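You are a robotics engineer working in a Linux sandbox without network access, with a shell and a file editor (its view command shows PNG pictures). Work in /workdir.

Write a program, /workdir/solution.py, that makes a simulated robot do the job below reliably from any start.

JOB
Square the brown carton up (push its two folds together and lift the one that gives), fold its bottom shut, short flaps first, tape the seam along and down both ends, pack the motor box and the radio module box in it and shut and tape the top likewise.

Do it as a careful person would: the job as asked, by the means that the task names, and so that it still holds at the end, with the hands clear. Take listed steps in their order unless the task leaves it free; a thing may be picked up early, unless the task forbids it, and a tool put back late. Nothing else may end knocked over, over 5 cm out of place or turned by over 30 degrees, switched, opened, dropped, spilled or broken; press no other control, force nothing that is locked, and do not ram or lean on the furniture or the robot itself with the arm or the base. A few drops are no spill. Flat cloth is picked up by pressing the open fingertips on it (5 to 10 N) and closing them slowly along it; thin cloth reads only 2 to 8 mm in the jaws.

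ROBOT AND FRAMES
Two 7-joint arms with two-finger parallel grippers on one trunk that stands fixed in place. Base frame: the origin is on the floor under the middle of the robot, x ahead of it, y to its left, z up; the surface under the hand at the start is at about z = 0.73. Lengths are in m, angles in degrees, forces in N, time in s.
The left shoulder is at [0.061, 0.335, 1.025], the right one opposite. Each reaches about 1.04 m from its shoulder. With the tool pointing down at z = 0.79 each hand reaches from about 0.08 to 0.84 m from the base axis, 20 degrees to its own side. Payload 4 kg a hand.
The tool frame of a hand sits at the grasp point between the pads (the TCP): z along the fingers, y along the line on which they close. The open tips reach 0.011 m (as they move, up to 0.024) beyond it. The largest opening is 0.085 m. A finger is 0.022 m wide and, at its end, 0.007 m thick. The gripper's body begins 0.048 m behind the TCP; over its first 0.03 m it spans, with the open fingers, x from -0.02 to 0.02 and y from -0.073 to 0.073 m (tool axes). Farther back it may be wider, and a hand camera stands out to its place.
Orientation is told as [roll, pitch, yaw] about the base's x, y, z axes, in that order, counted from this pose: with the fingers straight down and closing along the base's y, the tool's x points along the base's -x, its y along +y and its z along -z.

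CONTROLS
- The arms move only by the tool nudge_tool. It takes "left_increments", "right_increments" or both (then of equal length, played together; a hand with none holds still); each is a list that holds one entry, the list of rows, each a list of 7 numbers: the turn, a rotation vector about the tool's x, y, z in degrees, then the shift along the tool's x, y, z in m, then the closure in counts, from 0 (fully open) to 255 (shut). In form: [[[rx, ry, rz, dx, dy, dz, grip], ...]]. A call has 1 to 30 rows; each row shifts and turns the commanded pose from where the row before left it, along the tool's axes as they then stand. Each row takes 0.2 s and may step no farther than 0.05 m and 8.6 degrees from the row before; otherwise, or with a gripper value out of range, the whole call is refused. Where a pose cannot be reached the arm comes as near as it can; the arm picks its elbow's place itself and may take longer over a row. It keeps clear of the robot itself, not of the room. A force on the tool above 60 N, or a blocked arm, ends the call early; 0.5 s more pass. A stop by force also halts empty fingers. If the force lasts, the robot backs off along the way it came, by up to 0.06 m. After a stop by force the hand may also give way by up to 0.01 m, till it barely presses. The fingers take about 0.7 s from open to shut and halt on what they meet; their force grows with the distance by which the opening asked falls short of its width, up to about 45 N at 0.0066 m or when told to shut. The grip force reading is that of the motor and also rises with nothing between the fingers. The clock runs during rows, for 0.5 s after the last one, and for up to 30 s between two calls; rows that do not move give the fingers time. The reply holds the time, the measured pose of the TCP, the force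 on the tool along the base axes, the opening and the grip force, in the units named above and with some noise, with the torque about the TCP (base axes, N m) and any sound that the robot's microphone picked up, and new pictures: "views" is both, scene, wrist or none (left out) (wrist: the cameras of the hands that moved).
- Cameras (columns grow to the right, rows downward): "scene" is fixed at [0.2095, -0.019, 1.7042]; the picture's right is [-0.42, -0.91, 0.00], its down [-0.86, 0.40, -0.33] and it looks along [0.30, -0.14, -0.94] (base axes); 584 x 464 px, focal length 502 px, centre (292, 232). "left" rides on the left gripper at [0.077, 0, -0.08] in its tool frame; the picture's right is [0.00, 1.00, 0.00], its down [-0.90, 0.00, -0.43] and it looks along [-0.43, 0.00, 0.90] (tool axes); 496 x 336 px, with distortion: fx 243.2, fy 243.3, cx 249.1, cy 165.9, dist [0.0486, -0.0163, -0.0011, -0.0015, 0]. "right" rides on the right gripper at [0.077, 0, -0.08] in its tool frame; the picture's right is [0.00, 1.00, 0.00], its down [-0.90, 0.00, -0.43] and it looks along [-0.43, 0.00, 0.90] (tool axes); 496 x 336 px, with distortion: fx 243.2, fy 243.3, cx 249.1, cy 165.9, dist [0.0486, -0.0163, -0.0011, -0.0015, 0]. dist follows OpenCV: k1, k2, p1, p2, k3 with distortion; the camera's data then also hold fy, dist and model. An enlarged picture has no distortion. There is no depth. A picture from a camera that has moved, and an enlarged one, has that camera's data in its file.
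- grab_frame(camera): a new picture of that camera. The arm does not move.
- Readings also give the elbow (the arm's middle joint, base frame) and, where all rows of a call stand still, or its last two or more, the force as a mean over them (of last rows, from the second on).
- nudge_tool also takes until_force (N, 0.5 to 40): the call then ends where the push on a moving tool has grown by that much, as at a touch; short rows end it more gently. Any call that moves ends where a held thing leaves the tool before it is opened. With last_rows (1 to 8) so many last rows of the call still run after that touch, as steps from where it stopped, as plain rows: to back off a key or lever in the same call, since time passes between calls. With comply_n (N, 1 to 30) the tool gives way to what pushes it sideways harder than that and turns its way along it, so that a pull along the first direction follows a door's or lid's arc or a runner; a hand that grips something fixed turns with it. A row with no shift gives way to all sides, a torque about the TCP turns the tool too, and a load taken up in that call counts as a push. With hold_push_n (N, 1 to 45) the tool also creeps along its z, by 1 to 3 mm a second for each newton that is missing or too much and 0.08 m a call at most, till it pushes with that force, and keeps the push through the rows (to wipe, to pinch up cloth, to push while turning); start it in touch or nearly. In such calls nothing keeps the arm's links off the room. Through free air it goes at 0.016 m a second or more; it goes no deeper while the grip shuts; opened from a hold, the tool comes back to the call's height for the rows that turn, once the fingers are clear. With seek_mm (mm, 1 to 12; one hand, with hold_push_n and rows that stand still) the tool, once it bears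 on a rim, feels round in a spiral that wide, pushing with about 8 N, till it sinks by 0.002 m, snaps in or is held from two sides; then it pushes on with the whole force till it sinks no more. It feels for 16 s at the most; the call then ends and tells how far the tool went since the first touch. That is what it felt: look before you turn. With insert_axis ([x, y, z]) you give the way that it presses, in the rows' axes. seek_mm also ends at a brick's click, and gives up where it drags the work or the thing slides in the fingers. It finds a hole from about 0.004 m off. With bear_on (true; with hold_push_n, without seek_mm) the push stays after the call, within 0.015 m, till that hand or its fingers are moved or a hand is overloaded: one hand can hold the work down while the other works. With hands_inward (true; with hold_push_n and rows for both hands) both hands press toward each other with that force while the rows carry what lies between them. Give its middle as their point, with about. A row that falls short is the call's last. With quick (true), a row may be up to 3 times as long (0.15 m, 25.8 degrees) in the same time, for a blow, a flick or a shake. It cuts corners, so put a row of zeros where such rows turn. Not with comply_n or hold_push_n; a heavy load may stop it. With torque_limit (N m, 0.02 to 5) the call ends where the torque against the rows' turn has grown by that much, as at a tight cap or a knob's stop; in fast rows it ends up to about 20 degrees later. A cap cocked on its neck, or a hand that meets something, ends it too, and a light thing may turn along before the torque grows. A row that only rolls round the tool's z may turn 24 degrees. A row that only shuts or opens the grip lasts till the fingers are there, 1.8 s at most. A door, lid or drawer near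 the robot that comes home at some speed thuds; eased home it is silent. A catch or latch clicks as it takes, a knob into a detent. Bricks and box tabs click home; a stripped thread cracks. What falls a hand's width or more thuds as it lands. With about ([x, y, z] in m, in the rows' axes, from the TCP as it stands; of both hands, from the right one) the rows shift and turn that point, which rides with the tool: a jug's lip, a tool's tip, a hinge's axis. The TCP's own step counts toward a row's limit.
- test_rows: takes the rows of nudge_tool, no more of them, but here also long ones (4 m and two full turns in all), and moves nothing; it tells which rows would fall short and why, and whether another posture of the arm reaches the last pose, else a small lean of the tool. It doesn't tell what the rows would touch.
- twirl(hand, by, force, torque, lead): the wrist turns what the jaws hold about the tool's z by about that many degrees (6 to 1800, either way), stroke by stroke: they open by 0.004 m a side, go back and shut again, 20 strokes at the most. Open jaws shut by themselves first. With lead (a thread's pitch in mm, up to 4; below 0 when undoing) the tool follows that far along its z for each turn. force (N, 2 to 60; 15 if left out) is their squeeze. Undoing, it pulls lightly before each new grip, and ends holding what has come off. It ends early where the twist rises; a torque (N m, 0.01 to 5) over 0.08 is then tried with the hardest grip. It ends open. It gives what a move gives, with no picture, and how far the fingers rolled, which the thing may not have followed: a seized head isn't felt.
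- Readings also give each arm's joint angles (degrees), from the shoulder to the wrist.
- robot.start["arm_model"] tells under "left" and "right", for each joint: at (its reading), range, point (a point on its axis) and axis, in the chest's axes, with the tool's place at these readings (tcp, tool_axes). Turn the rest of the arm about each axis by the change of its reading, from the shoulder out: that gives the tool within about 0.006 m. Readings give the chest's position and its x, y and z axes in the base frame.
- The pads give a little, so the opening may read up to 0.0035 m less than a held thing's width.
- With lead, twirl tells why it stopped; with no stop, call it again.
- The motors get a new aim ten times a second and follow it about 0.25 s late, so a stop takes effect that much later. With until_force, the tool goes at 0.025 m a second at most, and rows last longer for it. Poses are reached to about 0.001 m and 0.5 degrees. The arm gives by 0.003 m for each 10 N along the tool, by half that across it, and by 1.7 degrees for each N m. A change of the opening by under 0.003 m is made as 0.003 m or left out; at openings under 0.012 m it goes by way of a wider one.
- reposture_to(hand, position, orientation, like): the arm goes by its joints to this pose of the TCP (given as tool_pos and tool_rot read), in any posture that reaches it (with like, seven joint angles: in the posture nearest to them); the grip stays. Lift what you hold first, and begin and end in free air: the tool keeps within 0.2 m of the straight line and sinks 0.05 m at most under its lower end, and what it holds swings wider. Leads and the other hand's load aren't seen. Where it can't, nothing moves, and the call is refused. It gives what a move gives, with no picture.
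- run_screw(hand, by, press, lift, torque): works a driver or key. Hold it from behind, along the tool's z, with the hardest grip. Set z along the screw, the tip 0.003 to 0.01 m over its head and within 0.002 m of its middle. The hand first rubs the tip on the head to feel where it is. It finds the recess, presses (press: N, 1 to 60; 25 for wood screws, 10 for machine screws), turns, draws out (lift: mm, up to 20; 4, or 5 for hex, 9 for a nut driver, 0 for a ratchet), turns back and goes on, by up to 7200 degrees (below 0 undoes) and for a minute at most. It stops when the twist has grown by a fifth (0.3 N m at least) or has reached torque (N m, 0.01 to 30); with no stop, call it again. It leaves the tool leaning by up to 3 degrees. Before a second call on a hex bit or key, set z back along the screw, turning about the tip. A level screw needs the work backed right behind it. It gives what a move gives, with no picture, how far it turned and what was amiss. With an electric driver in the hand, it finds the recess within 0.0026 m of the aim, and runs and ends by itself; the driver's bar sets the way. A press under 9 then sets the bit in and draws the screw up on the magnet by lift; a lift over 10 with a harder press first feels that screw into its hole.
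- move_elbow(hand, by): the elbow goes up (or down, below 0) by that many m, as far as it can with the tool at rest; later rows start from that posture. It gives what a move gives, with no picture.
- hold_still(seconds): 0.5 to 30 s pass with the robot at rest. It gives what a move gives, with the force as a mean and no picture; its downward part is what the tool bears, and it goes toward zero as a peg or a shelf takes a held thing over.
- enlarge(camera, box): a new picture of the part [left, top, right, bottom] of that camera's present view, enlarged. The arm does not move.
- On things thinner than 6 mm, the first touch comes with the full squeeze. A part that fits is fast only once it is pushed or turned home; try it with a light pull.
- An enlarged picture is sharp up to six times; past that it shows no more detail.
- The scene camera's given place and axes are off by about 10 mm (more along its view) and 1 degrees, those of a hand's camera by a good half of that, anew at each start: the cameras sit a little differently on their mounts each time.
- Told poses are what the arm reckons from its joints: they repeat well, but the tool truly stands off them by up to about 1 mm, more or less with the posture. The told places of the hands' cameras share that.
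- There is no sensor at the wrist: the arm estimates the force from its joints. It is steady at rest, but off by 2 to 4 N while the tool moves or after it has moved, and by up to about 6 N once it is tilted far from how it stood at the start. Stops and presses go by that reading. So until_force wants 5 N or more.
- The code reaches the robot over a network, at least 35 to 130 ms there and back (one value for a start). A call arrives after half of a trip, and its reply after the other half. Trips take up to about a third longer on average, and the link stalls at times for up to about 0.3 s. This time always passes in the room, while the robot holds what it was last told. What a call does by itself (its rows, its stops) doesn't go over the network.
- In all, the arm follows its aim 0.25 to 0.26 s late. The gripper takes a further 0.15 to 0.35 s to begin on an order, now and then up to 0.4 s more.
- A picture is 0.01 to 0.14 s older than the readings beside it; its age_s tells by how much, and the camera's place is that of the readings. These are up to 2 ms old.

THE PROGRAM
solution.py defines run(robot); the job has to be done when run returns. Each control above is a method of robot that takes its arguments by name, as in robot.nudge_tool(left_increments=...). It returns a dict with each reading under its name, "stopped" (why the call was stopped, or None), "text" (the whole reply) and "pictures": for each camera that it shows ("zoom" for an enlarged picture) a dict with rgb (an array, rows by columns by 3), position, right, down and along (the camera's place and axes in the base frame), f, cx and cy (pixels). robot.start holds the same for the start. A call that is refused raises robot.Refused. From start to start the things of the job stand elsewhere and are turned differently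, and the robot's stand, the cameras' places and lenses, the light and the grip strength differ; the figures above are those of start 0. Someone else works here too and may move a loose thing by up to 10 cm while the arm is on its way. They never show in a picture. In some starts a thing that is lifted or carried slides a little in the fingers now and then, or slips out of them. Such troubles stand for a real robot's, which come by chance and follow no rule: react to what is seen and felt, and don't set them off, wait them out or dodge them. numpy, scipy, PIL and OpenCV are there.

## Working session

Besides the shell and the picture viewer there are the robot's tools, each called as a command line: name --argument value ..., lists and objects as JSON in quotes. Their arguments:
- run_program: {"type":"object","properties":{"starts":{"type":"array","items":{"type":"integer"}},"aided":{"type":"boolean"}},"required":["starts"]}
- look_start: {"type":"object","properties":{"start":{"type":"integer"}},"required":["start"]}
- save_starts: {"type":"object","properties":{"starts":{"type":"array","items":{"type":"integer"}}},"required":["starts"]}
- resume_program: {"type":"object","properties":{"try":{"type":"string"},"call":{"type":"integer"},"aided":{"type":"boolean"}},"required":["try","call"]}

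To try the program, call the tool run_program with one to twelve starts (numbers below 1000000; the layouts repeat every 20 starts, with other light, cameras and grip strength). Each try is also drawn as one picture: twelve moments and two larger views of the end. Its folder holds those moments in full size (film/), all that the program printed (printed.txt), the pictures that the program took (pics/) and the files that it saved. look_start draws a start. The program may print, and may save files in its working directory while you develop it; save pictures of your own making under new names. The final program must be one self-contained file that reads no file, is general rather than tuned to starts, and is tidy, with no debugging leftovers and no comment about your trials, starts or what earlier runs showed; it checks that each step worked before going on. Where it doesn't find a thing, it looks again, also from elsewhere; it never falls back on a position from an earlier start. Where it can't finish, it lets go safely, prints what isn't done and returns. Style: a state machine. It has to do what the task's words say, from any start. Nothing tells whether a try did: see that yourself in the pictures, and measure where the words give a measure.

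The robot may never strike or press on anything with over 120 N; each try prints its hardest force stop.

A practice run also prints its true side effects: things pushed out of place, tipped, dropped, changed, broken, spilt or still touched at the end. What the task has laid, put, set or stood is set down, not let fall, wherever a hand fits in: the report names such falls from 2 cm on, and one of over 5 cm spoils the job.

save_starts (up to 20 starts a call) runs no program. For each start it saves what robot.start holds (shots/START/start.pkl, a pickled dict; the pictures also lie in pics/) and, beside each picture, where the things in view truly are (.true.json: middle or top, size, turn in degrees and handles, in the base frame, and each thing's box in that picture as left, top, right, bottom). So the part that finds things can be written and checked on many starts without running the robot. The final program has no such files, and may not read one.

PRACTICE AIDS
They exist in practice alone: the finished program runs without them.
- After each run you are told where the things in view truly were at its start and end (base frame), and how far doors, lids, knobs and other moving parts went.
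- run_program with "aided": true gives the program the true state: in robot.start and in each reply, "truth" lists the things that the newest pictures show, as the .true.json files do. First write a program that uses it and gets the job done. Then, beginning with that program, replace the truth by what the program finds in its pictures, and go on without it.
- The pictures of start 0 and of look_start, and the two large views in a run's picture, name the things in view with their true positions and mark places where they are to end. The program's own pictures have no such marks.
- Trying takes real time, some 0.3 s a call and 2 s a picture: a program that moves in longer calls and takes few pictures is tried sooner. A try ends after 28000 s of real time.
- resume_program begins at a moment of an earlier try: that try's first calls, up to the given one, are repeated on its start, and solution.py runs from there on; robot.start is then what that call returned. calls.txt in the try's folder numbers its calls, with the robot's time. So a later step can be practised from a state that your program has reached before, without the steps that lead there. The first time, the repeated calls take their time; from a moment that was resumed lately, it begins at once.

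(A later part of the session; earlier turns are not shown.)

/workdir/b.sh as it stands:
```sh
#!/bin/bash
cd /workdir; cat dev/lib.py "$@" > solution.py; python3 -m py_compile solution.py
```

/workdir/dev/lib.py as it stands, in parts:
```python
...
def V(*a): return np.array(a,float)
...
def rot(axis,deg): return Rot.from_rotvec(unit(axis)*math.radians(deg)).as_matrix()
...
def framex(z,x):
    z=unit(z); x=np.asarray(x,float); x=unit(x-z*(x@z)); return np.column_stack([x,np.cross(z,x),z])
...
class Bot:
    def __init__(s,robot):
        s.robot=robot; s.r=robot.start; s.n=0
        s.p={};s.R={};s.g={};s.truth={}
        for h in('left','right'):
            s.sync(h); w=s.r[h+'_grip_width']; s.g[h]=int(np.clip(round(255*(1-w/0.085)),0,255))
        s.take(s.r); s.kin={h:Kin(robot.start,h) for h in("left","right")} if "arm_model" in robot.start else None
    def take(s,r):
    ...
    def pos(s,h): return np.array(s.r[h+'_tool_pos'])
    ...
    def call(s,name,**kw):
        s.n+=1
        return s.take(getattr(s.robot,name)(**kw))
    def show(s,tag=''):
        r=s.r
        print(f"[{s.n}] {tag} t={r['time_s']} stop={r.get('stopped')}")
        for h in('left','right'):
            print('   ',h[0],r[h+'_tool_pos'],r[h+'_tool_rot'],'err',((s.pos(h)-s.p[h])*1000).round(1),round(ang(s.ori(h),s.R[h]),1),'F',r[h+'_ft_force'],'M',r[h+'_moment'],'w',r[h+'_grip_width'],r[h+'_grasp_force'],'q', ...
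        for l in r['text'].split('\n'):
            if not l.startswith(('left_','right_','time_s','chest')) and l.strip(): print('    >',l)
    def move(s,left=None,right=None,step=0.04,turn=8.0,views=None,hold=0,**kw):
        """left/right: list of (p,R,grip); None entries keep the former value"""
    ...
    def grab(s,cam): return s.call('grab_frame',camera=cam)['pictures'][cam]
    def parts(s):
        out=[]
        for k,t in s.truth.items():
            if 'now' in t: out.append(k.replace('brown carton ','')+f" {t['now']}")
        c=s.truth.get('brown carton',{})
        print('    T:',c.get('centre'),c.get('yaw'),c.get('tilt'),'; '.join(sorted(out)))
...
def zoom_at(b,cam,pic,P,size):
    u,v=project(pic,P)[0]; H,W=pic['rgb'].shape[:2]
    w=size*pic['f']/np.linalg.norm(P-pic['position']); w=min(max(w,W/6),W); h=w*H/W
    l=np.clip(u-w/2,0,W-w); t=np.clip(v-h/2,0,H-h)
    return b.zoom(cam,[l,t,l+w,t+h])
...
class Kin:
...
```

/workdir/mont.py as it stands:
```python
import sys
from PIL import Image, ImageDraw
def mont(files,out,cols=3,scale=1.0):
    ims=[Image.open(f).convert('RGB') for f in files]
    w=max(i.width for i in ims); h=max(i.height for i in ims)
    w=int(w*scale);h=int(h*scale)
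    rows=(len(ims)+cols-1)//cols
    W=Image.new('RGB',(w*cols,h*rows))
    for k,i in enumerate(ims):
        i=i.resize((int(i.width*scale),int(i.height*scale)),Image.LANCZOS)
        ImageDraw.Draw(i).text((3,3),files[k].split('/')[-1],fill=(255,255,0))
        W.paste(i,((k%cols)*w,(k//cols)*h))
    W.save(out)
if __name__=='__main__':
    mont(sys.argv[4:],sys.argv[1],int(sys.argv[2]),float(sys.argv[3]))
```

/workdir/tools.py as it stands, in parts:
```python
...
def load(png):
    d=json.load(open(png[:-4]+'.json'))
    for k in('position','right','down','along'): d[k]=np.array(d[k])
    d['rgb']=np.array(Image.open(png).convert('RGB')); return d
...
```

View /workdir/runs/005_start0/film.png

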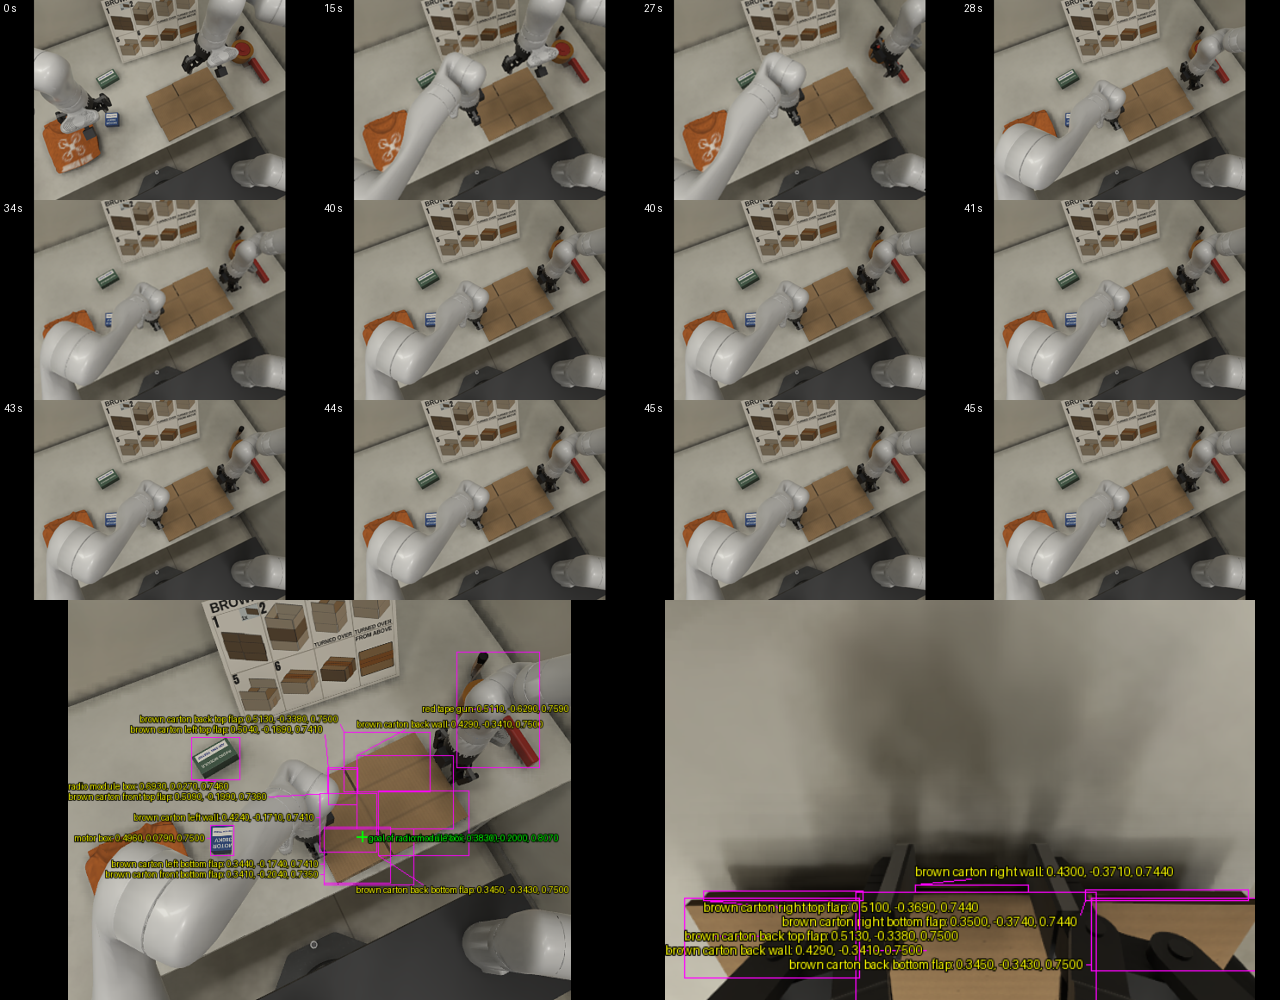

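```bash
cd /workdir; sed -i "s/if not l.startswith(('left_','right_','time_s','chest')) and l.strip(): print('    >',l)/if not l.startswith(('left_','right_','time_s','chest','stopped in')) and l.strip() and 'joints allow' not in l: print('    >',l)/" dev/lib.py
python3 - <<'EOF'
s=open('/workdir/dev/lib.py').read()
s=s.replace('''s.kin={h:Kin(robot.start,h) for h in("left","right")} if "arm_model" in robot.start else None''','''s.kin={h:Kin(pickle.load(open("/workdir/shots/0/start.pkl","rb")),h) for h in("left","right")}''')
s=s.replace('''            if 'now' in t: out.append(k.replace('brown carton ','')+f" {t['now']}")''','''            if 'now' in t: out.append(''.join(w[0] for w in k.split()[2:]).upper()+f" {t['now']:.0f}")''')
open('/workdir/dev/lib.py','w').write(s)
EOF
cat > dev/e2.py <<'EOF'
def run(robot):
    b=Bot(robot); b.g={'left':110,'right':110}
    print(list(robot.start))
    u=rot(Z,-88)@X
    b.p['left']=b.p['left']+0.0033*u; b.p['right']=b.p['right']-0.0038*u
    for k in range(14):
        r=b.move(left=(b.p['left']+0.0015*u,),right=(b.p['right']-0.0015*u+0.003*Z,),hold=2,views='scene'); b.show('up'); b.parts()
        if r['stopped']: break
EOF
./b.sh dev/e2.py
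```

```text
(no output)
```

resume_program --try "005_start0" --call 15 --aided true

```text
start 0: the program ran to its end; ended at 63 s after 14 calls; force stops 0; side effects: carton right is still touched; carton left is still touched; picture: runs/006_start0/film.png
truly, at the start (base frame, m): brown carton middle [0.425, -0.204, 0.732], turned -88.0 degrees; motor box middle [0.496, 0.079, 0.75], turned 68.0 degrees; brown carton inside top [0.383, -0.205, 0.803], turned -88.0 degrees; radio module box middle [0.693, 0.027, 0.746], turned 99.0 degrees; brown carton back wall middle [0.429, -0.344, 0.741], turned to 178.0 degrees (shut 90.0, open 0.0); brown carton back top flap middle [0.513, -0.342, 0.741], turned to 0.0 degrees (shut 90.0, open 0.0); brown carton front top flap middle [0.509, -0.202, 0.732], turned to 0.0 degrees (shut 90.0, open 0.0); brown carton back bottom flap middle [0.345, -0.346, 0.741], turned to 0.0 degrees (shut 90.0, open 0.0); brown carton left wall middle [0.424, -0.174, 0.738], turned to 2.0 degrees (shut 90.0, open 0.0); brown carton left top flap middle [0.504, -0.172, 0.738], turned to 0.0 degrees (shut 90.0, open 0.0); folded orange t-shirt middle [0.49, 0.268, 0.761], turned -89.0 degrees; brown carton front bottom flap middle [0.341, -0.206, 0.732], turned to 0.0 degrees (shut 90.0, open 0.0); brown carton left bottom flap middle [0.345, -0.176, 0.738], turned to 0.0 degrees (shut 90.0, open 0.0); carton leaflet middle [0.827, -0.284, 0.863], turned -94.0 degrees; red tape gun middle [0.511, -0.629, 0.759], turned 0.0 degrees
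truly, at the end (base frame, m): brown carton middle [0.427, -0.2, 0.749], turned -89.0 degrees; motor box middle [0.496, 0.079, 0.75], turned 68.0 degrees; brown carton inside top [0.384, -0.189, 0.82], turned -89.0 degrees; radio module box middle [0.693, 0.027, 0.746], turned 99.0 degrees; brown carton left wall middle [0.426, -0.17, 0.75], turned to 2.1 degrees (shut 90.0, open 0.0); brown carton right wall middle [0.431, -0.368, 0.781], turned to 2.0 degrees (shut 90.0, open 0.0); brown carton left top flap middle [0.506, -0.168, 0.75], turned to 0.0 degrees (shut 90.0, open 0.0); brown carton left bottom flap middle [0.346, -0.172, 0.75], turned to 0.0 degrees (shut 90.0, open 0.0); brown carton back wall middle [0.43, -0.337, 0.782], turned to 178.0 degrees (shut 90.0, open 0.0); brown carton right top flap middle [0.511, -0.365, 0.781], turned to -0.0 degrees (shut 90.0, open 0.0); brown carton right bottom flap middle [0.351, -0.369, 0.781], turned to -0.0 degrees (shut 90.0, open 0.0); brown carton front top flap middle [0.51, -0.198, 0.749], turned to -0.0 degrees (shut 90.0, open 0.0); brown carton front bottom flap middle [0.343, -0.203, 0.749], turned to 0.0 degrees (shut 90.0, open 0.0); brown carton back top flap middle [0.514, -0.334, 0.782], turned to 0.0 degrees (shut 90.0, open 0.0); brown carton back bottom flap middle [0.346, -0.339, 0.782], turned to 0.0 degrees (shut 90.0, open 0.0); red tape gun middle [0.511, -0.629, 0.759], turned 0.0 degrees
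truly, parts that move: brown carton back wall turns from 90 (shut) to 0 (open) degrees: 178 at the start, 178 to 178 on the way, 178 at the end; brown carton back top flap turns from 90 (shut) to 0 (open) degrees: 0 at the start, 0 to 0 on the way, 0 at the end; brown carton front top flap turns from 90 (shut) to 0 (open) degrees: 0 at the start, 0 to 0 on the way, -0 at the end; brown carton back bottom flap turns from 90 (shut) to 0 (open) degrees: 0 at the start, 0 to 0 on the way, 0 at the end; brown carton left wall turns from 90 (shut) to 0 (open) degrees: 2 at the start, 2 to 2.1 on the way, 2.1 at the end; brown carton left top flap turns from 90 (shut) to 0 (open) degrees: 0 at the start, 0 to 0 on the way, 0 at the end; brown carton front bottom flap turns from 90 (shut) to 0 (open) degrees: 0 at the start, 0 to 0 on the way, 0 at the end; brown carton left bottom flap turns from 90 (shut) to 0 (open) degrees: 0 at the start, 0 to 0 on the way, 0 at the end
, 36, -24, 115, 28, 33, -98]
    T: [0.426, -0.201, 0.744] -88.0 7 BBF 0; BTF 0; BW 178; FBF 0; FTF -0; LBF 0; LTF 0; LW 2; RBF -0; RTF -0; RW 2
[10] up t=57.7 stop=None
    l [0.4239, -0.0916, 0.754] [-0.3, 2.1, -88.3] err [ 1.1 17.5  0. ] 1.7 F [-3.5, 28.4, 11.0] M [0.53, 0.21, -0.44] w 0.0488 1.8 q [45, 53, -7, 79, 9, 49, -148]
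    r [0.4341, -0.4483, 0.799] [-0.1, 1.5, 91.5] err [  1.2 -15.3   2.6] 1.2 F [0.9, -27.1, 2.9] M [-0.48, 0.1, 0.14] w 0.0485 0.6 q [-33, 35, -24, 115, 28, 34, -98]
    T: [0.426, -0.201, 0.745] -88.0 8 BBF 0; BTF 0; BW 178; FBF 0; FTF -0; LBF 0; LTF 0; LW 2; RBF -0; RTF -0; RW 2
[11] up t=59.0 stop=None
    l [0.4241, -0.0915, 0.754] [-0.3, 2.3, -88.2] err [ 1.2 19.1  0. ] 1.9 F [-3.3, 30.9, 12.0] M [0.57, 0.21, -0.45] w 0.0488 3.2 q [45, 53, -7, 79, 9, 49, -148]
    r [0.4348, -0.4477, 0.8029] [-0.1, 1.6, 91.5] err [  1.9 -16.2   3.5] 1.3 F [0.6, -29.1, 3.8] M [-0.31, 0.03, 0.12] w 0.0485 0.3 q [-33, 35, -24, 115, 27, 34, -98]
    T: [0.426, -0.201, 0.746] -88.0 8 BBF 0; BTF 0; BW 178; FBF 0; FTF -0; LBF 0; LTF 0; LW 2; RBF -0; RTF -0; RW 2
[12] up t=60.2 stop=None
    l [0.4243, -0.0917, 0.754] [-0.3, 2.3, -88.3] err [ 1.4 20.4  0. ] 1.9 F [-2.9, 31.7, 12.2] M [0.58, 0.2, -0.51] w 0.0488 2.7 q [45, 53, -7, 79, 9, 49, -148]
    r [0.4343, -0.4473, 0.8063] [-0.1, 1.7, 91.4] err [  1.5 -17.3   3.9] 1.4 F [2.0, -30.2, 4.3] M [-0.41, 0.12, 0.08] w 0.0485 0.7 q [-33, 34, -24, 115, 27, 35, -98]
    T: [0.426, -0.201, 0.747] -89.0 9 BBF 0; BTF 0; BW 178; FBF 0; FTF -0; LBF 0; LTF 0; LW 2; RBF -0; RTF -0; RW 2
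[13] up t=61.4 stop=None
    l [0.4244, -0.0917, 0.754] [-0.3, 2.6, -88.2] err [ 1.4 21.9  0. ] 2.2 F [-2.9, 32.0, 12.5] M [0.6, 0.11, -0.47] w 0.0488 2.4 q [45, 53, -7, 78, 9, 50, -148]
    r [0.4349, -0.4468, 0.8097] [-0.1, 1.8, 91.5] err [  2.1 -18.3   4.3] 1.5 F [1.5, -32.5, 5.2] M [-0.45, 0.05, 0.14] w 0.0485 0.3 q [-33, 34, -24, 115, 27, 35, -98]
    T: [0.427, -0.201, 0.748] -88.0 9 BBF 0; BTF 0; BW 178; FBF 0; FTF -0; LBF 0; LTF 0; LW 2; RBF -0; RTF -0; RW 2
[14] up t=62.7 stop=None
    l [0.4245, -0.0918, 0.7539] [-0.4, 3.0, -88.3] err [ 1.5 23.3 -0.1] 2.6 F [-2.0, 32.7, 12.5] M [0.63, 0.06, -0.54] w 0.0488 2.2 q [45, 54, -7, 78, 9, 50, -148]
    r [0.4343, -0.4459, 0.8129] [-0.1, 1.9, 91.4] err [  1.6 -18.9   4.5] 1.6 F [1.3, -34.0, 5.7] M [-0.44, 0.0, 0.08] w 0.0485 1.2 q [-33, 34, -25, 115, 27, 36, -98]
    T: [0.427, -0.2, 0.749] -89.0 10 BBF 0; BTF 0; BW 178; FBF 0; FTF -0; LBF 0; LTF 0; LW 2; RBF -0; RTF -0; RW 2
```

```bash
cd /workdir; cat > dev/e2.py <<'EOF'
def run(robot):
    b=Bot(robot); b.g={'left':110,'right':110}
    u=rot(Z,-88)@X; v=np.cross(Z,u)
    c=V(0.425,-0.204,0.735); Lf=c-0.1*u; Rf=c+0.24*u
    for h,F in(('left',Lf),('right',Rf)):
        p=b.grab(h); zoom_at(b,h,p,F+0.05*v,0.04)
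    b.move(left=(b.p['left']+0.0150*u,),right=(b.p['right']-0.0150*u,),step=0.003,hold=2); b.show('in')
    for k in range(14):
        r=b.move(left=(b.p['left']+0.002*u+0.0015*Z,),right=(b.p['right']-0.002*u,),hold=2,views='scene'); b.show('up'); b.parts()
        if r['stopped']: break
    for h,F in(('left',Lf),('right',Rf)):
        p=b.grab(h); zoom_at(b,h,p,b.pos(h)-0.015*Z+0.03*v,0.08)
EOF
./b.sh dev/e2.py
```

```text
(no output)
```

resume_program --try "005_start0" --call 7 --aided true

```text
start 0: the program ran to its end; ended at 56 s after 23 calls; force stops 0; side effects: carton is still touched; carton right is still touched; carton back is still touched; carton left is still touched; picture: runs/007_start0/film.png
truly, at the start (base frame, m): brown carton middle [0.425, -0.204, 0.732], turned -88.0 degrees; motor box middle [0.496, 0.079, 0.75], turned 68.0 degrees; brown carton inside top [0.383, -0.205, 0.803], turned -88.0 degrees; radio module box middle [0.693, 0.027, 0.746], turned 99.0 degrees; brown carton back wall middle [0.429, -0.344, 0.741], turned to 178.0 degrees (shut 90.0, open 0.0); brown carton back top flap middle [0.513, -0.342, 0.741], turned to 0.0 degrees (shut 90.0, open 0.0); brown carton front top flap middle [0.509, -0.202, 0.732], turned to 0.0 degrees (shut 90.0, open 0.0); brown carton back bottom flap middle [0.345, -0.346, 0.741], turned to 0.0 degrees (shut 90.0, open 0.0); brown carton left wall middle [0.424, -0.174, 0.738], turned to 2.0 degrees (shut 90.0, open 0.0); brown carton left top flap middle [0.504, -0.172, 0.738], turned to 0.0 degrees (shut 90.0, open 0.0); folded orange t-shirt middle [0.49, 0.268, 0.761], turned -89.0 degrees; brown carton front bottom flap middle [0.341, -0.206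, 0.732], turned to 0.0 degrees (shut 90.0, open 0.0); brown carton left bottom flap middle [0.345, -0.176, 0.738], turned to 0.0 degrees (shut 90.0, open 0.0); carton leaflet middle [0.827, -0.284, 0.863], turned -94.0 degrees; red tape gun middle [0.511, -0.629, 0.759], turned 0.0 degrees
truly, at the end (base frame, m): brown carton middle [0.424, -0.197, 0.739], turned -88.0 degrees; motor box middle [0.496, 0.079, 0.75], turned 68.0 degrees; brown carton inside top [0.383, -0.203, 0.811], turned -88.0 degrees; radio module box middle [0.693, 0.027, 0.746], turned 99.0 degrees; brown carton left wall middle [0.423, -0.167, 0.754], turned to 7.0 degrees (shut 90.0, open 0.0); brown carton right wall middle [0.43, -0.367, 0.735], turned to 7.0 degrees (shut 90.0, open 0.0); brown carton back wall middle [0.429, -0.337, 0.75], turned to 173.0 degrees (shut 90.0, open 0.0); brown carton left top flap middle [0.503, -0.164, 0.754], turned to 0.0 degrees (shut 90.0, open 0.0); brown carton left bottom flap middle [0.344, -0.17, 0.754], turned to 0.0 degrees (shut 90.0, open 0.0); brown carton right top flap middle [0.51, -0.364, 0.735], turned to 0.1 degrees (shut 90.0, open 0.0); brown carton right bottom flap middle [0.35, -0.369, 0.736], turned to -0.0 degrees (shut 90.0, open 0.0); brown carton back top flap middle [0.513, -0.334, 0.75], turned to 0.0 degrees (shut 90.0, open 0.0); brown carton back bottom flap middle [0.345, -0.339, 0.75], turned to 0.0 degrees (shut 90.0, open 0.0); brown carton front top flap middle [0.508, -0.194, 0.739], turned to 0.1 degrees (shut 90.0, open 0.0); brown carton front bottom flap middle [0.341, -0.199, 0.74], turned to -0.0 degrees (shut 90.0, open 0.0); red tape gun middle [0.511, -0.629, 0.759], turned 0.0 degrees
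truly, parts that move: brown carton back wall turns from 90 (shut) to 0 (open) degrees: 178 at the start, 173 to 178 on the way, 173 at the end; brown carton back top flap turns from 90 (shut) to 0 (open) degrees: 0 at the start, 0 to 0 on the way, 0 at the end; brown carton front top flap turns from 90 (shut) to 0 (open) degrees: 0 at the start, 0 to 0.1 on the way, 0.1 at the end; brown carton back bottom flap turns from 90 (shut) to 0 (open) degrees: 0 at the start, 0 to 0 on the way, 0 at the end; brown carton left wall turns from 90 (shut) to 0 (open) degrees: 2 at the start, 2 to 7 on the way, 7 at the end; brown carton left top flap turns from 90 (shut) to 0 (open) degrees: 0 at the start, 0 to 0 on the way, 0 at the end; brown carton front bottom flap turns from 90 (shut) to 0 (open) degrees: 0 at the start, 0 to 0 on the way, -0 at the end; brown carton left bottom flap turns from 90 (shut) to 0 (open) degrees: 0 at the start, 0 to 0 on the way, 0 at the end
19, 116, 32, 27, -101]
    T: [0.426, -0.202, 0.735] -89.0 2 BBF 0; BTF 0; BW 175; FBF 0; FTF 0; LBF 0; LTF 0; LW 5; RBF -0; RTF -0; RW 5
[15] up t=50.5 stop=None
    l [0.424, -0.0923, 0.7623] [-0.1, 2.9, -88.4] err [ 1.4 22.2 -6.7] 3.0 F [-1.9, 30.7, -0.8] M [0.44, 0.04, -0.65] w 0.0485 0.6 q [46, 53, -7, 78, 9, 51, -148]
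    r [0.4339, -0.4518, 0.756] [0.0, 1.5, 91.3] err [  1.2 -18.1   2.2] 1.7 F [0.9, -29.7, 0.7] M [-0.63, -0.13, 0.2] w 0.0485 0.7 q [-30, 40, -19, 116, 32, 27, -102]
    T: [0.427, -0.202, 0.736] -89.0 2 BBF 0; BTF 0; BW 175; FBF 0; FTF 0; LBF 0; LTF 0; LW 5; RBF -0; RTF -0; RW 5
[16] up t=51.8 stop=None
    l [0.4245, -0.092, 0.7633] [-0.1, 3.3, -88.5] err [ 1.8 24.5 -7.2] 3.4 F [-1.8, 33.9, -0.7] M [0.48, -0.07, -0.82] w 0.0485 0.2 q [46, 53, -7, 78, 9, 52, -148]
    r [0.4345, -0.4512, 0.7566] [0.0, 1.7, 91.2] err [  1.9 -19.5   2.8] 2.0 F [1.0, -33.0, 0.2] M [-0.67, -0.16, 0.25] w 0.0485 0.3 q [-30, 40, -19, 116, 32, 27, -102]
    T: [0.427, -0.201, 0.736] -89.0 3 BBF 0; BTF 0; BW 174; FBF 0; FTF -0; LBF 0; LTF 0; LW 6; RBF -0; RTF -0; RW 6
[17] up t=53.0 stop=None
    l [0.4237, -0.0907, 0.7649] [-0.3, 3.9, -88.4] err [ 0.9 27.8 -7.1] 4.0 F [-0.4, 34.5, 0.9] M [0.38, -0.06, -0.58] w 0.0485 0.2 q [46, 53, -7, 77, 9, 52, -148]
    r [0.4341, -0.4496, 0.7564] [0.0, 1.8, 91.4] err [  1.6 -19.9   2.6] 2.0 F [1.4, -34.4, 0.7] M [-0.61, -0.12, 0.29] w 0.0485 0.3 q [-30, 40, -19, 116, 32, 27, -102]
    T: [0.426, -0.2, 0.737] -89.0 3 BBF 0; BTF 0; BW 174; FBF 0; FTF -0; LBF 0; LTF 0; LW 6; RBF -0; RTF -0; RW 6
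[18] up t=54.3 stop=None
    l [0.4226, -0.0895, 0.7668] [-0.4, 4.3, -88.2] err [-0.2 31.  -6.7] 4.4 F [-0.4, 35.4, 0.8] M [0.54, -0.25, -0.42] w 0.0485 0.5 q [46, 53, -7, 77, 9, 53, -149]
    r [0.434, -0.4482, 0.7563] [0.1, 1.9, 91.5] err [  1.5 -20.5   2.5] 2.1 F [0.4, -35.5, -0.1] M [-0.66, -0.19, 0.44] w 0.0485 0.9 q [-29, 40, -19, 117, 32, 27, -102]
    T: [0.426, -0.198, 0.738] -88.0 3 BBF 0; BTF 0; BW 174; FBF 0; FTF -0; LBF 0; LTF 0; LW 6; RBF -0; RTF 0; RW 6
[19] up t=55.6 stop=None
    l [0.4209, -0.0887, 0.7691] [-0.6, 5.0, -88.1] err [-2.  33.8 -5.9] 5.2 F [0.3, 35.8, 1.2] M [0.55, -0.27, -0.45] w 0.0485 0.2 q [46, 53, -7, 77, 9, 54, -149]
    r [0.4338, -0.4468, 0.7564] [0.2, 1.9, 91.7] err [  1.4 -21.1   2.6] 2.0 F [0.1, -35.9, -0.2] M [-0.66, -0.22, 0.58] w 0.0485 0.2 q [-29, 40, -19, 117, 32, 27, -102]
    T: [0.424, -0.197, 0.739] -88.0 4 BBF 0; BTF 0; BW 173; FBF -0; FTF 0; LBF 0; LTF 0; LW 7; RBF -0; RTF 0; RW 7
```

```bash
cd /workdir; cat runs/007_start0/printed.txt | cut -c1-150; python3 mont.py view/m.png 3 1 $(ls runs/007_start0/pics/*.png | grep -v scene | tail -8)
```

```text
[5] in t=37.9 stop=None
    l [0.4222, -0.0932, 0.7538] [0.1, 0.1, -88.1] err [ 0.3  1.3 -0.2] 0.2 F [-1.6, 4.1, 0.1] M [-0.06, -0.02, -0.1] w 0.0485 0.3 q [44, 52, -8, 82, 9
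    r [0.4333, -0.4549, 0.7541] [0.1, 0.0, 91.8] err [-0.1 -1.2  0.3] 0.2 F [0.8, -2.8, 0.5] M [-0.04, -0.03, 0.13] w 0.0485 0.7 q [-33, 41, -21, 116,
[6] up t=39.2 stop=None
    l [0.4219, -0.0932, 0.7538] [0.1, 0.4, -88.2] err [-0.1  3.3 -1.7] 0.5 F [-1.1, 7.0, 0.1] M [-0.02, 0.0, -0.11] w 0.0485 0.0 q [44, 52, -8, 81, 9,
    r [0.4338, -0.4544, 0.7542] [0.1, 0.2, 91.7] err [ 0.5 -2.7  0.4] 0.4 F [1.1, -5.5, 0.4] M [-0.15, -0.03, 0.07] w 0.0485 0.0 q [-33, 41, -21, 116,
    T: [0.425, -0.204, 0.732] -88.0 0 BBF 0; BTF 0; BW 178; FBF 0; FTF 0; LBF 0; LTF 0; LW 2; RBF -0; RTF -0; RW 2
[7] up t=40.5 stop=None
    l [0.4216, -0.0933, 0.7549] [0.1, 0.7, -88.2] err [-0.5  5.2 -2.1] 0.8 F [-1.7, 9.4, -0.8] M [-0.06, -0.06, -0.14] w 0.0485 0.1 q [45, 52, -8, 81,
    r [0.4339, -0.4542, 0.7545] [0.1, 0.3, 91.7] err [ 0.7 -4.5  0.7] 0.5 F [1.1, -8.1, 0.3] M [-0.2, -0.06, 0.09] w 0.0485 0.0 q [-33, 41, -21, 116, 
    T: [0.425, -0.204, 0.732] -88.0 0 BBF 0; BTF 0; BW 178; FBF 0; FTF 0; LBF 0; LTF 0; LW 2; RBF -0; RTF -0; RW 2
[8] up t=41.7 stop=None
    l [0.4215, -0.093, 0.7555] [0.0, 1.0, -88.2] err [-0.6  7.5 -3. ] 1.1 F [-1.4, 13.1, -0.9] M [0.1, -0.19, -0.27] w 0.0485 0.4 q [45, 52, -8, 81, 9
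    r [0.4338, -0.4537, 0.7547] [0.1, 0.5, 91.7] err [ 0.6 -6.   0.9] 0.7 F [1.5, -11.0, 0.1] M [-0.32, 0.03, 0.18] w 0.0485 0.2 q [-32, 41, -21, 116,
    T: [0.425, -0.203, 0.733] -88.0 0 BBF 0; BTF 0; BW 178; FBF 0; FTF 0; LBF 0; LTF 0; LW 2; RBF -0; RTF -0; RW 2
[9] up t=43.0 stop=None
    l [0.4219, -0.0928, 0.7563] [0.0, 1.3, -88.3] err [-0.3  9.7 -3.7] 1.4 F [-1.7, 15.0, -2.1] M [0.21, -0.25, -0.27] w 0.0485 0.4 q [45, 52, -8, 80,
    r [0.4336, -0.4535, 0.7547] [0.1, 0.7, 91.6] err [ 0.5 -7.8  0.9] 0.9 F [1.9, -13.1, 0.6] M [-0.46, 0.11, 0.16] w 0.0485 0.1 q [-32, 41, -20, 116,
    T: [0.425, -0.203, 0.734] -88.0 0 BBF 0; BTF 0; BW 178; FBF 0; FTF 0; LBF 0; LTF 0; LW 2; RBF -0; RTF -0; RW 2
[10] up t=44.2 stop=None
    l [0.4222, -0.0926, 0.7572] [0.0, 1.6, -88.3] err [-0.1 11.9 -4.3] 1.7 F [-1.8, 18.0, -1.6] M [0.21, -0.29, -0.29] w 0.0485 0.3 q [45, 52, -8, 80,
    r [0.4333, -0.4532, 0.7542] [0.1, 0.8, 91.5] err [ 0.3 -9.5  0.4] 1.0 F [1.7, -16.2, 0.3] M [-0.49, 0.01, 0.22] w 0.0485 0.2 q [-32, 41, -20, 116,
    T: [0.425, -0.203, 0.734] -88.0 0 BBF 0; BTF 0; BW 178; FBF 0; FTF 0; LBF 0; LTF 0; LW 2; RBF -0; RTF -0; RW 2
[11] up t=45.5 stop=None
    l [0.4229, -0.0927, 0.7582] [0.0, 1.8, -88.4] err [ 0.6 13.8 -4.8] 2.0 F [-2.2, 20.6, -1.9] M [0.21, -0.36, -0.44] w 0.0485 0.3 q [45, 53, -7, 80,
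    r [0.4333, -0.4531, 0.7554] [0.1, 1.0, 91.4] err [  0.3 -11.4   1.6] 1.3 F [2.0, -19.0, 0.6] M [-0.49, 0.02, 0.21] w 0.0485 0.4 q [-32, 41, -20, 1
    T: [0.426, -0.203, 0.735] -89.0 0 BBF 0; BTF 0; BW 178; FBF 0; FTF 0; LBF 0; LTF 0; LW 2; RBF -0; RTF -0; RW 2
[12] up t=46.7 stop=None
    l [0.4229, -0.0925, 0.7589] [0.0, 2.1, -88.4] err [ 0.5 16.  -5.6] 2.2 F [-1.9, 23.3, -1.8] M [0.31, -0.18, -0.53] w 0.0485 0.3 q [45, 53, -7, 79,
    r [0.4334, -0.4526, 0.7556] [0.1, 1.1, 91.4] err [  0.5 -12.9   1.8] 1.3 F [1.6, -22.2, 1.0] M [-0.44, -0.04, 0.25] w 0.0485 0.2 q [-31, 41, -20, 
    T: [0.426, -0.202, 0.734] -89.0 1 BBF 0; BTF 0; BW 176; FBF 0; FTF 0; LBF 0; LTF 0; LW 4; RBF -0; RTF -0; RW 4
[13] up t=48.0 stop=None
    l [0.4239, -0.0927, 0.76] [-0.1, 2.3, -88.5] err [ 1.4 17.8 -6. ] 2.5 F [-2.4, 26.5, -0.4] M [0.26, -0.22, -0.67] w 0.0485 0.0 q [45, 53, -7, 79, 
    r [0.4334, -0.4526, 0.7553] [0.0, 1.3, 91.3] err [  0.6 -14.9   1.5] 1.6 F [1.9, -25.2, 0.6] M [-0.46, -0.03, 0.24] w 0.0485 0.8 q [-31, 41, -19, 
    T: [0.427, -0.202, 0.735] -89.0 2 BBF 0; BTF 0; BW 176; FBF 0; FTF 0; LBF 0; LTF 0; LW 4; RBF -0; RTF -0; RW 4
[14] up t=49.3 stop=None
    l [0.4237, -0.0923, 0.7611] [-0.1, 2.6, -88.5] err [ 1.1 20.2 -6.4] 2.8 F [-2.4, 28.5, -0.4] M [0.39, -0.26, -0.71] w 0.0485 0.5 q [45, 53, -7, 79
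    r [0.4336, -0.452, 0.756] [0.0, 1.4, 91.3] err [  0.9 -16.3   2.2] 1.7 F [1.3, -27.7, 0.5] M [-0.58, -0.14, 0.17] w 0.0485 0.4 q [-31, 40, -19, 11
    T: [0.426, -0.202, 0.735] -89.0 2 BBF 0; BTF 0; BW 175; FBF 0; FTF 0; LBF 0; LTF 0; LW 5; RBF -0; RTF -0; RW 5
[15] up t=50.5 stop=None
    l [0.424, -0.0923, 0.7623] [-0.1, 2.9, -88.4] err [ 1.4 22.2 -6.7] 3.0 F [-1.9, 30.7, -0.8] M [0.44, 0.04, -0.65] w 0.0485 0.6 q [46, 53, -7, 78, 
    r [0.4339, -0.4518, 0.756] [0.0, 1.5, 91.3] err [  1.2 -18.1   2.2] 1.7 F [0.9, -29.7, 0.7] M [-0.63, -0.13, 0.2] w 0.0485 0.7 q [-30, 40, -19, 11
    T: [0.427, -0.202, 0.736] -89.0 2 BBF 0; BTF 0; BW 175; FBF 0; FTF 0; LBF 0; LTF 0; LW 5; RBF -0; RTF -0; RW 5
[16] up t=51.8 stop=None
    l [0.4245, -0.092, 0.7633] [-0.1, 3.3, -88.5] err [ 1.8 24.5 -7.2] 3.4 F [-1.8, 33.9, -0.7] M [0.48, -0.07, -0.82] w 0.0485 0.2 q [46, 53, -7, 78,
    r [0.4345, -0.4512, 0.7566] [0.0, 1.7, 91.2] err [  1.9 -19.5   2.8] 2.0 F [1.0, -33.0, 0.2] M [-0.67, -0.16, 0.25] w 0.0485 0.3 q [-30, 40, -19, 
    T: [0.427, -0.201, 0.736] -89.0 3 BBF 0; BTF 0; BW 174; FBF 0; FTF -0; LBF 0; LTF 0; LW 6; RBF -0; RTF -0; RW 6
[17] up t=53.0 stop=None
    l [0.4237, -0.0907, 0.7649] [-0.3, 3.9, -88.4] err [ 0.9 27.8 -7.1] 4.0 F [-0.4, 34.5, 0.9] M [0.38, -0.06, -0.58] w 0.0485 0.2 q [46, 53, -7, 77,
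    r [0.4341, -0.4496, 0.7564] [0.0, 1.8, 91.4] err [  1.6 -19.9   2.6] 2.0 F [1.4, -34.4, 0.7] M [-0.61, -0.12, 0.29] w 0.0485 0.3 q [-30, 40, -19, 
    T: [0.426, -0.2, 0.737] -89.0 3 BBF 0; BTF 0; BW 174; FBF 0; FTF -0; LBF 0; LTF 0; LW 6; RBF -0; RTF -0; RW 6
[18] up t=54.3 stop=None
    l [0.4226, -0.0895, 0.7668] [-0.4, 4.3, -88.2] err [-0.2 31.  -6.7] 4.4 F [-0.4, 35.4, 0.8] M [0.54, -0.25, -0.42] w 0.0485 0.5 q [46, 53, -7, 77,
    r [0.434, -0.4482, 0.7563] [0.1, 1.9, 91.5] err [  1.5 -20.5   2.5] 2.1 F [0.4, -35.5, -0.1] M [-0.66, -0.19, 0.44] w 0.0485 0.9 q [-29, 40, -19, 
    T: [0.426, -0.198, 0.738] -88.0 3 BBF 0; BTF 0; BW 174; FBF 0; FTF -0; LBF 0; LTF 0; LW 6; RBF -0; RTF 0; RW 6
[19] up t=55.6 stop=None
    l [0.4209, -0.0887, 0.7691] [-0.6, 5.0, -88.1] err [-2.  33.8 -5.9] 5.2 F [0.3, 35.8, 1.2] M [0.55, -0.27, -0.45] w 0.0485 0.2 q [46, 53, -7, 77, 
    r [0.4338, -0.4468, 0.7564] [0.2, 1.9, 91.7] err [  1.4 -21.1   2.6] 2.0 F [0.1, -35.9, -0.2] M [-0.66, -0.22, 0.58] w 0.0485 0.2 q [-29, 40, -19,
    T: [0.424, -0.197, 0.739] -88.0 4 BBF 0; BTF 0; BW 173; FBF -0; FTF 0; LBF 0; LTF 0; LW 7; RBF -0; RTF 0; RW 7
```

View /workdir/view/m.png

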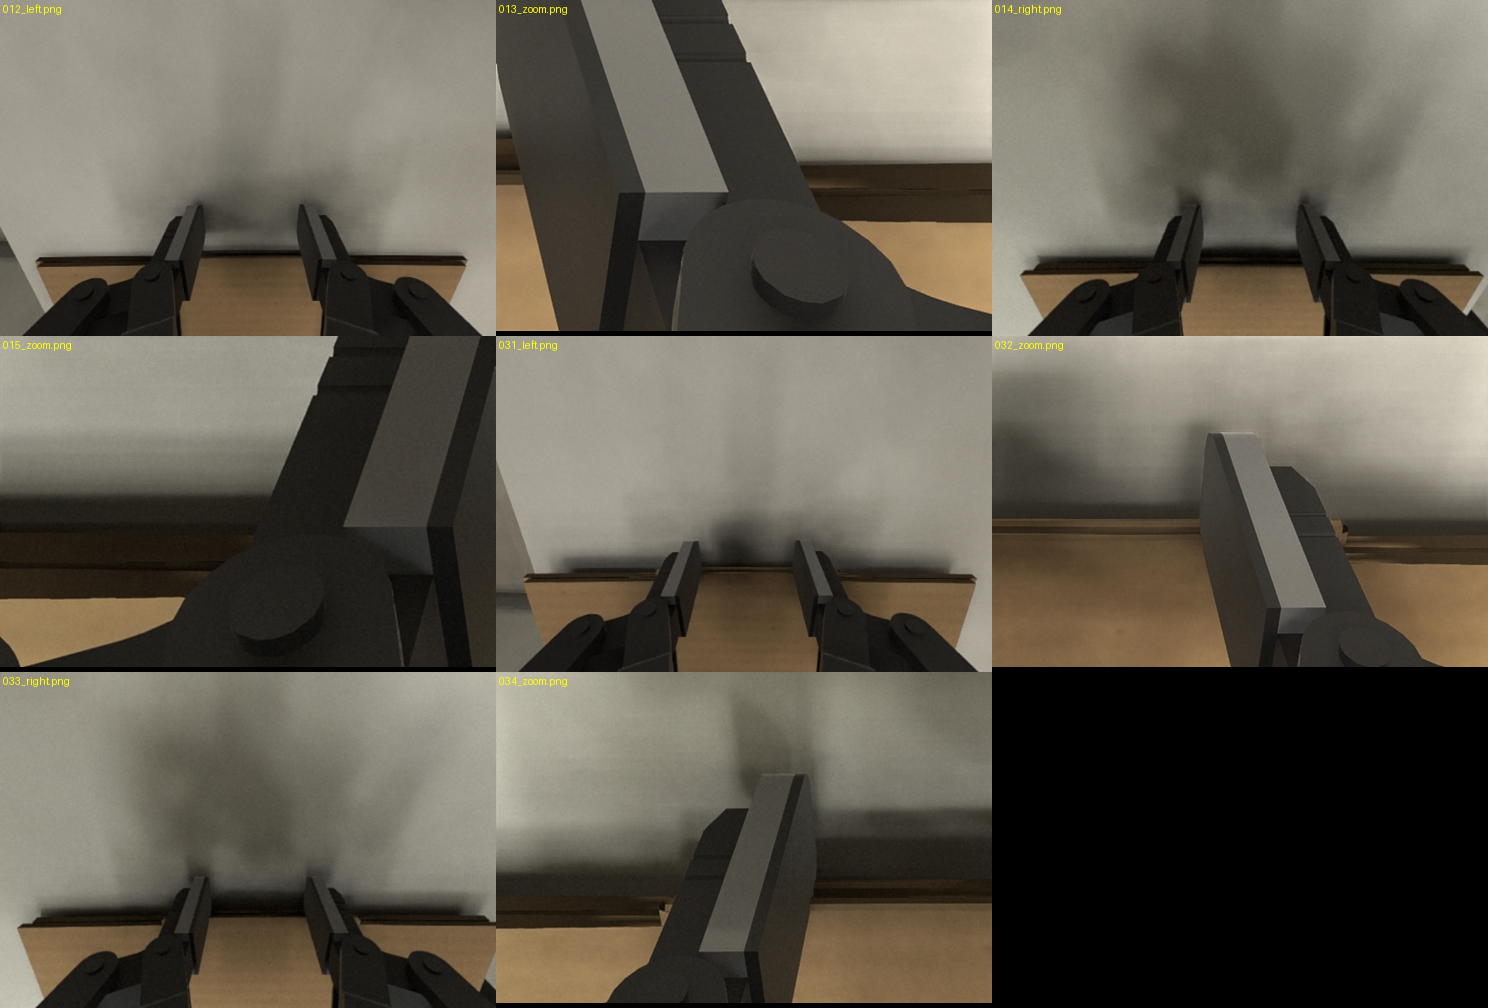

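```bash
cd /workdir; cat > dev/e2.py <<'EOF'
def run(robot):
    b=Bot(robot); b.g={'left':110,'right':110}
    u=rot(Z,-88)@X; v=np.cross(Z,u)
    c=V(0.425,-0.204,0.73); Lf=c-0.1*u; Rf=c+0.24*u; Hh=c+0.1*u
    RL=framex(-Z,-u); RR=framex(-Z,u)
    def hand(R,edge): return edge+0.011*R[:,0]-0.021*R[:,2]
    def poses(a,pre):
        s=math.radians(a)
        F=Hh+0.2*(-u*math.cos(s)+Z*math.sin(s))
        lean=np.clip(a-60,0,60); R=rot(v,lean)@RR
        eL=F+0.002*Z-0.012*Z*min(1,a/60)+pre*u-u*0.0035*math.sin(s)
        eR=Rf+Z*(0.002+0.022*math.sin(math.radians(lean)))-pre*u
        return (hand(RL,eL),RL),(hand(R,eR),R)
    def go(al,pre,**k):
        P=[poses(a,p) for a,p in zip(al,pre)]
        r=b.move(left=[p[0] for p in P],right=[p[1] for p in P],hold=3,views='scene',**k); b.show('a=%s'%al[-1]); b.parts()
    go([0],[0.002],step=0.003)
    go([0.3,0.6,1,1.5,2,3,4],[0.004,0.007,0.01,0.013,0.015,0.015,0.015])
    go([5,6,7,8,9,10],[0.014,0.013,0.012,0.011,0.01,0.009])
    go([12,14,16,18,20],[0.008,0.007,0.006,0.005,0.004])
    go(np.arange(22,41,2),[0.003]*10)
    go(np.arange(42,61,2),[0.002]*10)
    go(np.arange(62,91,2),[0.0]*15)
    b.move(left=(b.p['left']-0.01*u,),step=0.003,hold=2,views='scene'); b.show(); b.parts()
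    b.move(left=(b.p['left']-0.03*u,),step=0.003,hold=2,views='scene'); b.show(); b.parts()
    b.move(left=(b.p['left']-0.06*u,),step=0.006,hold=2,views='scene'); b.show(); b.parts()
    b.call('hold_still',seconds=10); b.grab('scene'); b.parts()
EOF
./b.sh dev/e2.py
```

```text
(no output)
```

resume_program --try "005_start0" --call 7 --aided true

```text
start 0: the program ran to its end; ended at 74 s after 12 calls; force stops 0; side effects: none; picture: runs/008_start0/film.png
truly, at the start (base frame, m): brown carton middle [0.425, -0.204, 0.732], turned -88.0 degrees; motor box middle [0.496, 0.079, 0.75], turned 68.0 degrees; brown carton inside top [0.383, -0.205, 0.803], turned -88.0 degrees; radio module box middle [0.693, 0.027, 0.746], turned 99.0 degrees; brown carton back wall middle [0.429, -0.344, 0.741], turned to 178.0 degrees (shut 90.0, open 0.0); brown carton back top flap middle [0.513, -0.342, 0.741], turned to 0.0 degrees (shut 90.0, open 0.0); brown carton front top flap middle [0.509, -0.202, 0.732], turned to 0.0 degrees (shut 90.0, open 0.0); brown carton back bottom flap middle [0.345, -0.346, 0.741], turned to 0.0 degrees (shut 90.0, open 0.0); brown carton left wall middle [0.424, -0.174, 0.738], turned to 2.0 degrees (shut 90.0, open 0.0); brown carton left top flap middle [0.504, -0.172, 0.738], turned to 0.0 degrees (shut 90.0, open 0.0); folded orange t-shirt middle [0.49, 0.268, 0.761], turned -89.0 degrees; brown carton front bottom flap middle [0.341, -0.206, 0.732], turned to 0.0 degrees (shut 90.0, open 0.0); brown carton left bottom flap middle [0.345, -0.176, 0.738], turned to 0.0 degrees (shut 90.0, open 0.0); carton leaflet middle [0.827, -0.284, 0.863], turned -94.0 degrees; red tape gun middle [0.511, -0.629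, 0.759], turned 0.0 degrees
truly, at the end (base frame, m): brown carton middle [0.415, -0.194, 0.732], turned -86.0 degrees; motor box middle [0.496, 0.079, 0.75], turned 68.0 degrees; brown carton inside top [0.373, -0.197, 0.804], turned -86.0 degrees; radio module box middle [0.693, 0.027, 0.746], turned 99.0 degrees; brown carton right wall middle [0.427, -0.352, 0.773], turned to 35.3 degrees (shut 90.0, open 0.0); brown carton right bottom flap middle [0.347, -0.358, 0.773], turned to 0.7 degrees (shut 90.0, open 0.0); brown carton right top flap middle [0.506, -0.345, 0.773], turned to 1.2 degrees (shut 90.0, open 0.0); brown carton left wall middle [0.411, -0.15, 0.776], turned to 35.3 degrees (shut 90.0, open 0.0); brown carton back wall middle [0.423, -0.308, 0.817], turned to 144.7 degrees (shut 90.0, open 0.0); brown carton left top flap middle [0.491, -0.144, 0.776], turned to 0.1 degrees (shut 90.0, open 0.0); brown carton back bottom flap middle [0.34, -0.314, 0.817], turned to 0.0 degrees (shut 90.0, open 0.0); brown carton back top flap middle [0.507, -0.301, 0.817], turned to 0.0 degrees (shut 90.0, open 0.0); brown carton left bottom flap middle [0.331, -0.156, 0.776], turned to 0.1 degrees (shut 90.0, open 0.0); red tape gun middle [0.511, -0.629, 0.759], turned 0.0 degrees; brown carton front top flap middle [0.498, -0.188, 0.732], turned to -0.0 degrees (shut 90.0, open 0.0); brown carton front bottom flap middle [0.331, -0.201, 0.732], turned to -0.0 degrees (shut 90.0, open 0.0)
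truly, parts that move: brown carton back wall turns from 90 (shut) to 0 (open) degrees: 178 at the start, 91 to 178 on the way, 144.7 at the end; brown carton back top flap turns from 90 (shut) to 0 (open) degrees: 0 at the start, 0 to 0 on the way, 0 at the end; brown carton front top flap turns from 90 (shut) to 0 (open) degrees: 0 at the start, 0 to 0 on the way, -0 at the end; brown carton back bottom flap turns from 90 (shut) to 0 (open) degrees: 0 at the start, 0 to 0 on the way, 0 at the end; brown carton left wall turns from 90 (shut) to 0 (open) degrees: 2 at the start, 2 to 89 on the way, 35.3 at the end; brown carton left top flap turns from 90 (shut) to 0 (open) degrees: 0 at the start, 0 to 0.1 on the way, 0.1 at the end; brown carton front bottom flap turns from 90 (shut) to 0 (open) degrees: 0 at the start, 0 to 0 on the way, -0 at the end; brown carton left bottom flap turns from 90 (shut) to 0 (open) degrees: 0 at the start, 0 to 0.1 on the way, 0.1 at the end
0.2 F [-4.2, 12.1, 13.6] M [-0.19, 0.04, -0.25] w 0.0488 3.3 q [51, 51, -9, 49, 7, 79, -150]
    r [0.434, -0.4581, 0.7535] [0.0, 0.4, 91.6] err [ 0.3 -5.3  0.5] 0.6 F [1.2, -10.3, -0.8] M [-0.08, 0.07, 0.12] w 0.0485 0.0 q [-33, 41, -20, 116, 31, 27, -99]
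    T: [0.428, -0.251, 0.818] -89.0 59 BBF 0; BTF 0; BW 119; FBF 0; FTF 0; LBF 0; LTF 0; LW 61; RBF 0; RTF 0; RW 61
[7] a=90 t=55.0 stop=None
    l [0.4272, -0.2676, 0.9514] [0.3, -1.0, -87.8] err [-0.8 21.8 10.4] 1.1 F [-0.3, 3.8, 14.6] M [-0.17, 0.22, 0.06] w 0.0492 4.0 q [58, 69, -6, 3, 6, 105, -150]
    r [0.4344, -0.463, 0.7561] [-0.1, -26.1, 92.0] err [0.3 0.9 0.4] 3.9 F [0.2, -1.5, -0.6] M [0.0, -0.06, 0.05] w 0.0485 0.0 q [-61, 57, -42, 101, 18, 46, -72]
    > left hand out of reach, approached as far as the arm can: row 13 (row 13: joint 4 at its end (1 is at the shoulder); short by 0.008 m and 0.0 degrees)
    T: [0.429, -0.291, 0.832] -88.0 83 BBF 0; BTF 0; BW 91; FBF 0; FTF 0; LBF 0; LTF 0; LW 89; RBF 0; RTF 0; RW 89
[8]  t=56.8 stop=None
    l [0.4268, -0.2578, 0.9499] [0.3, -0.9, -87.8] err [-0.8 21.7  8.9] 1.0 F [-0.1, 4.0, 12.3] M [-0.29, -0.08, -0.25] w 0.0492 3.1 q [56, 64, -7, 17, 6, 97, -151]
    r [0.4343, -0.4632, 0.756] [0.0, -26.0, 91.9] err [0.2 0.7 0.3] 4.0 F [0.1, -1.2, -0.6] M [0.01, -0.08, 0.03] w 0.0479 0.1 q [-61, 57, -42, 102, 18, 46, -72]
    T: [0.429, -0.286, 0.831] -88.0 80 BBF 0; BTF 0; BW 94; FBF 0; FTF 0; LBF 0; LTF 0; LW 86; RBF 0; RTF 0; RW 86
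[9]  t=59.9 stop=None
    l [0.4256, -0.2275, 0.9426] [0.2, -0.4, -87.8] err [-1.  22.   1.6] 0.5 F [0.5, 1.3, 2.8] M [0.1, 0.15, -0.15] w 0.0485 0.3 q [54, 56, -7, 34, 6, 88, -151]
    r [0.4344, -0.4633, 0.756] [-0.1, -26.0, 92.0] err [0.3 0.6 0.3] 4.0 F [0.1, -1.2, -0.4] M [0.0, -0.11, 0.04] w 0.0479 0.1 q [-61, 57, -42, 102, 18, 46, -72]
    T: [0.428, -0.27, 0.827] -88.0 71 BBF 0; BTF 0; BW 104; FBF 0; FTF 0; LBF 0; LTF 0; LW 76; RBF 0; RTF 0; RW 76
[10]  t=62.9 stop=None
    l [0.4231, -0.1681, 0.9393] [0.2, -0.3, -87.8] err [-1.4 21.4 -1.7] 0.4 F [0.9, 1.7, 0.7] M [-0.21, -0.12, 0.04] w 0.0485 0.1 q [50, 47, -7, 54, 6, 78, -149]
    r [0.4344, -0.4631, 0.7562] [-0.1, -26.1, 92.0] err [0.3 0.8 0.5] 3.9 F [0.0, -0.2, 0.7] M [0.0, -0.11, 0.06] w 0.0485 0.0 q [-61, 57, -42, 102, 18, 46, -72]
    T: [0.415, -0.194, 0.732] -86.0 0 BBF 0; BTF 0; BW 145; FBF -0; FTF -0; LBF 0; LTF 0; LW 35; RBF 1; RTF 1; RW 35
    T: [0.415, -0.194, 0.732] -86.0 0 BBF 0; BTF 0; BW 145; FBF -0; FTF -0; LBF 0; LTF 0; LW 35; RBF 1; RTF 1; RW 35
```

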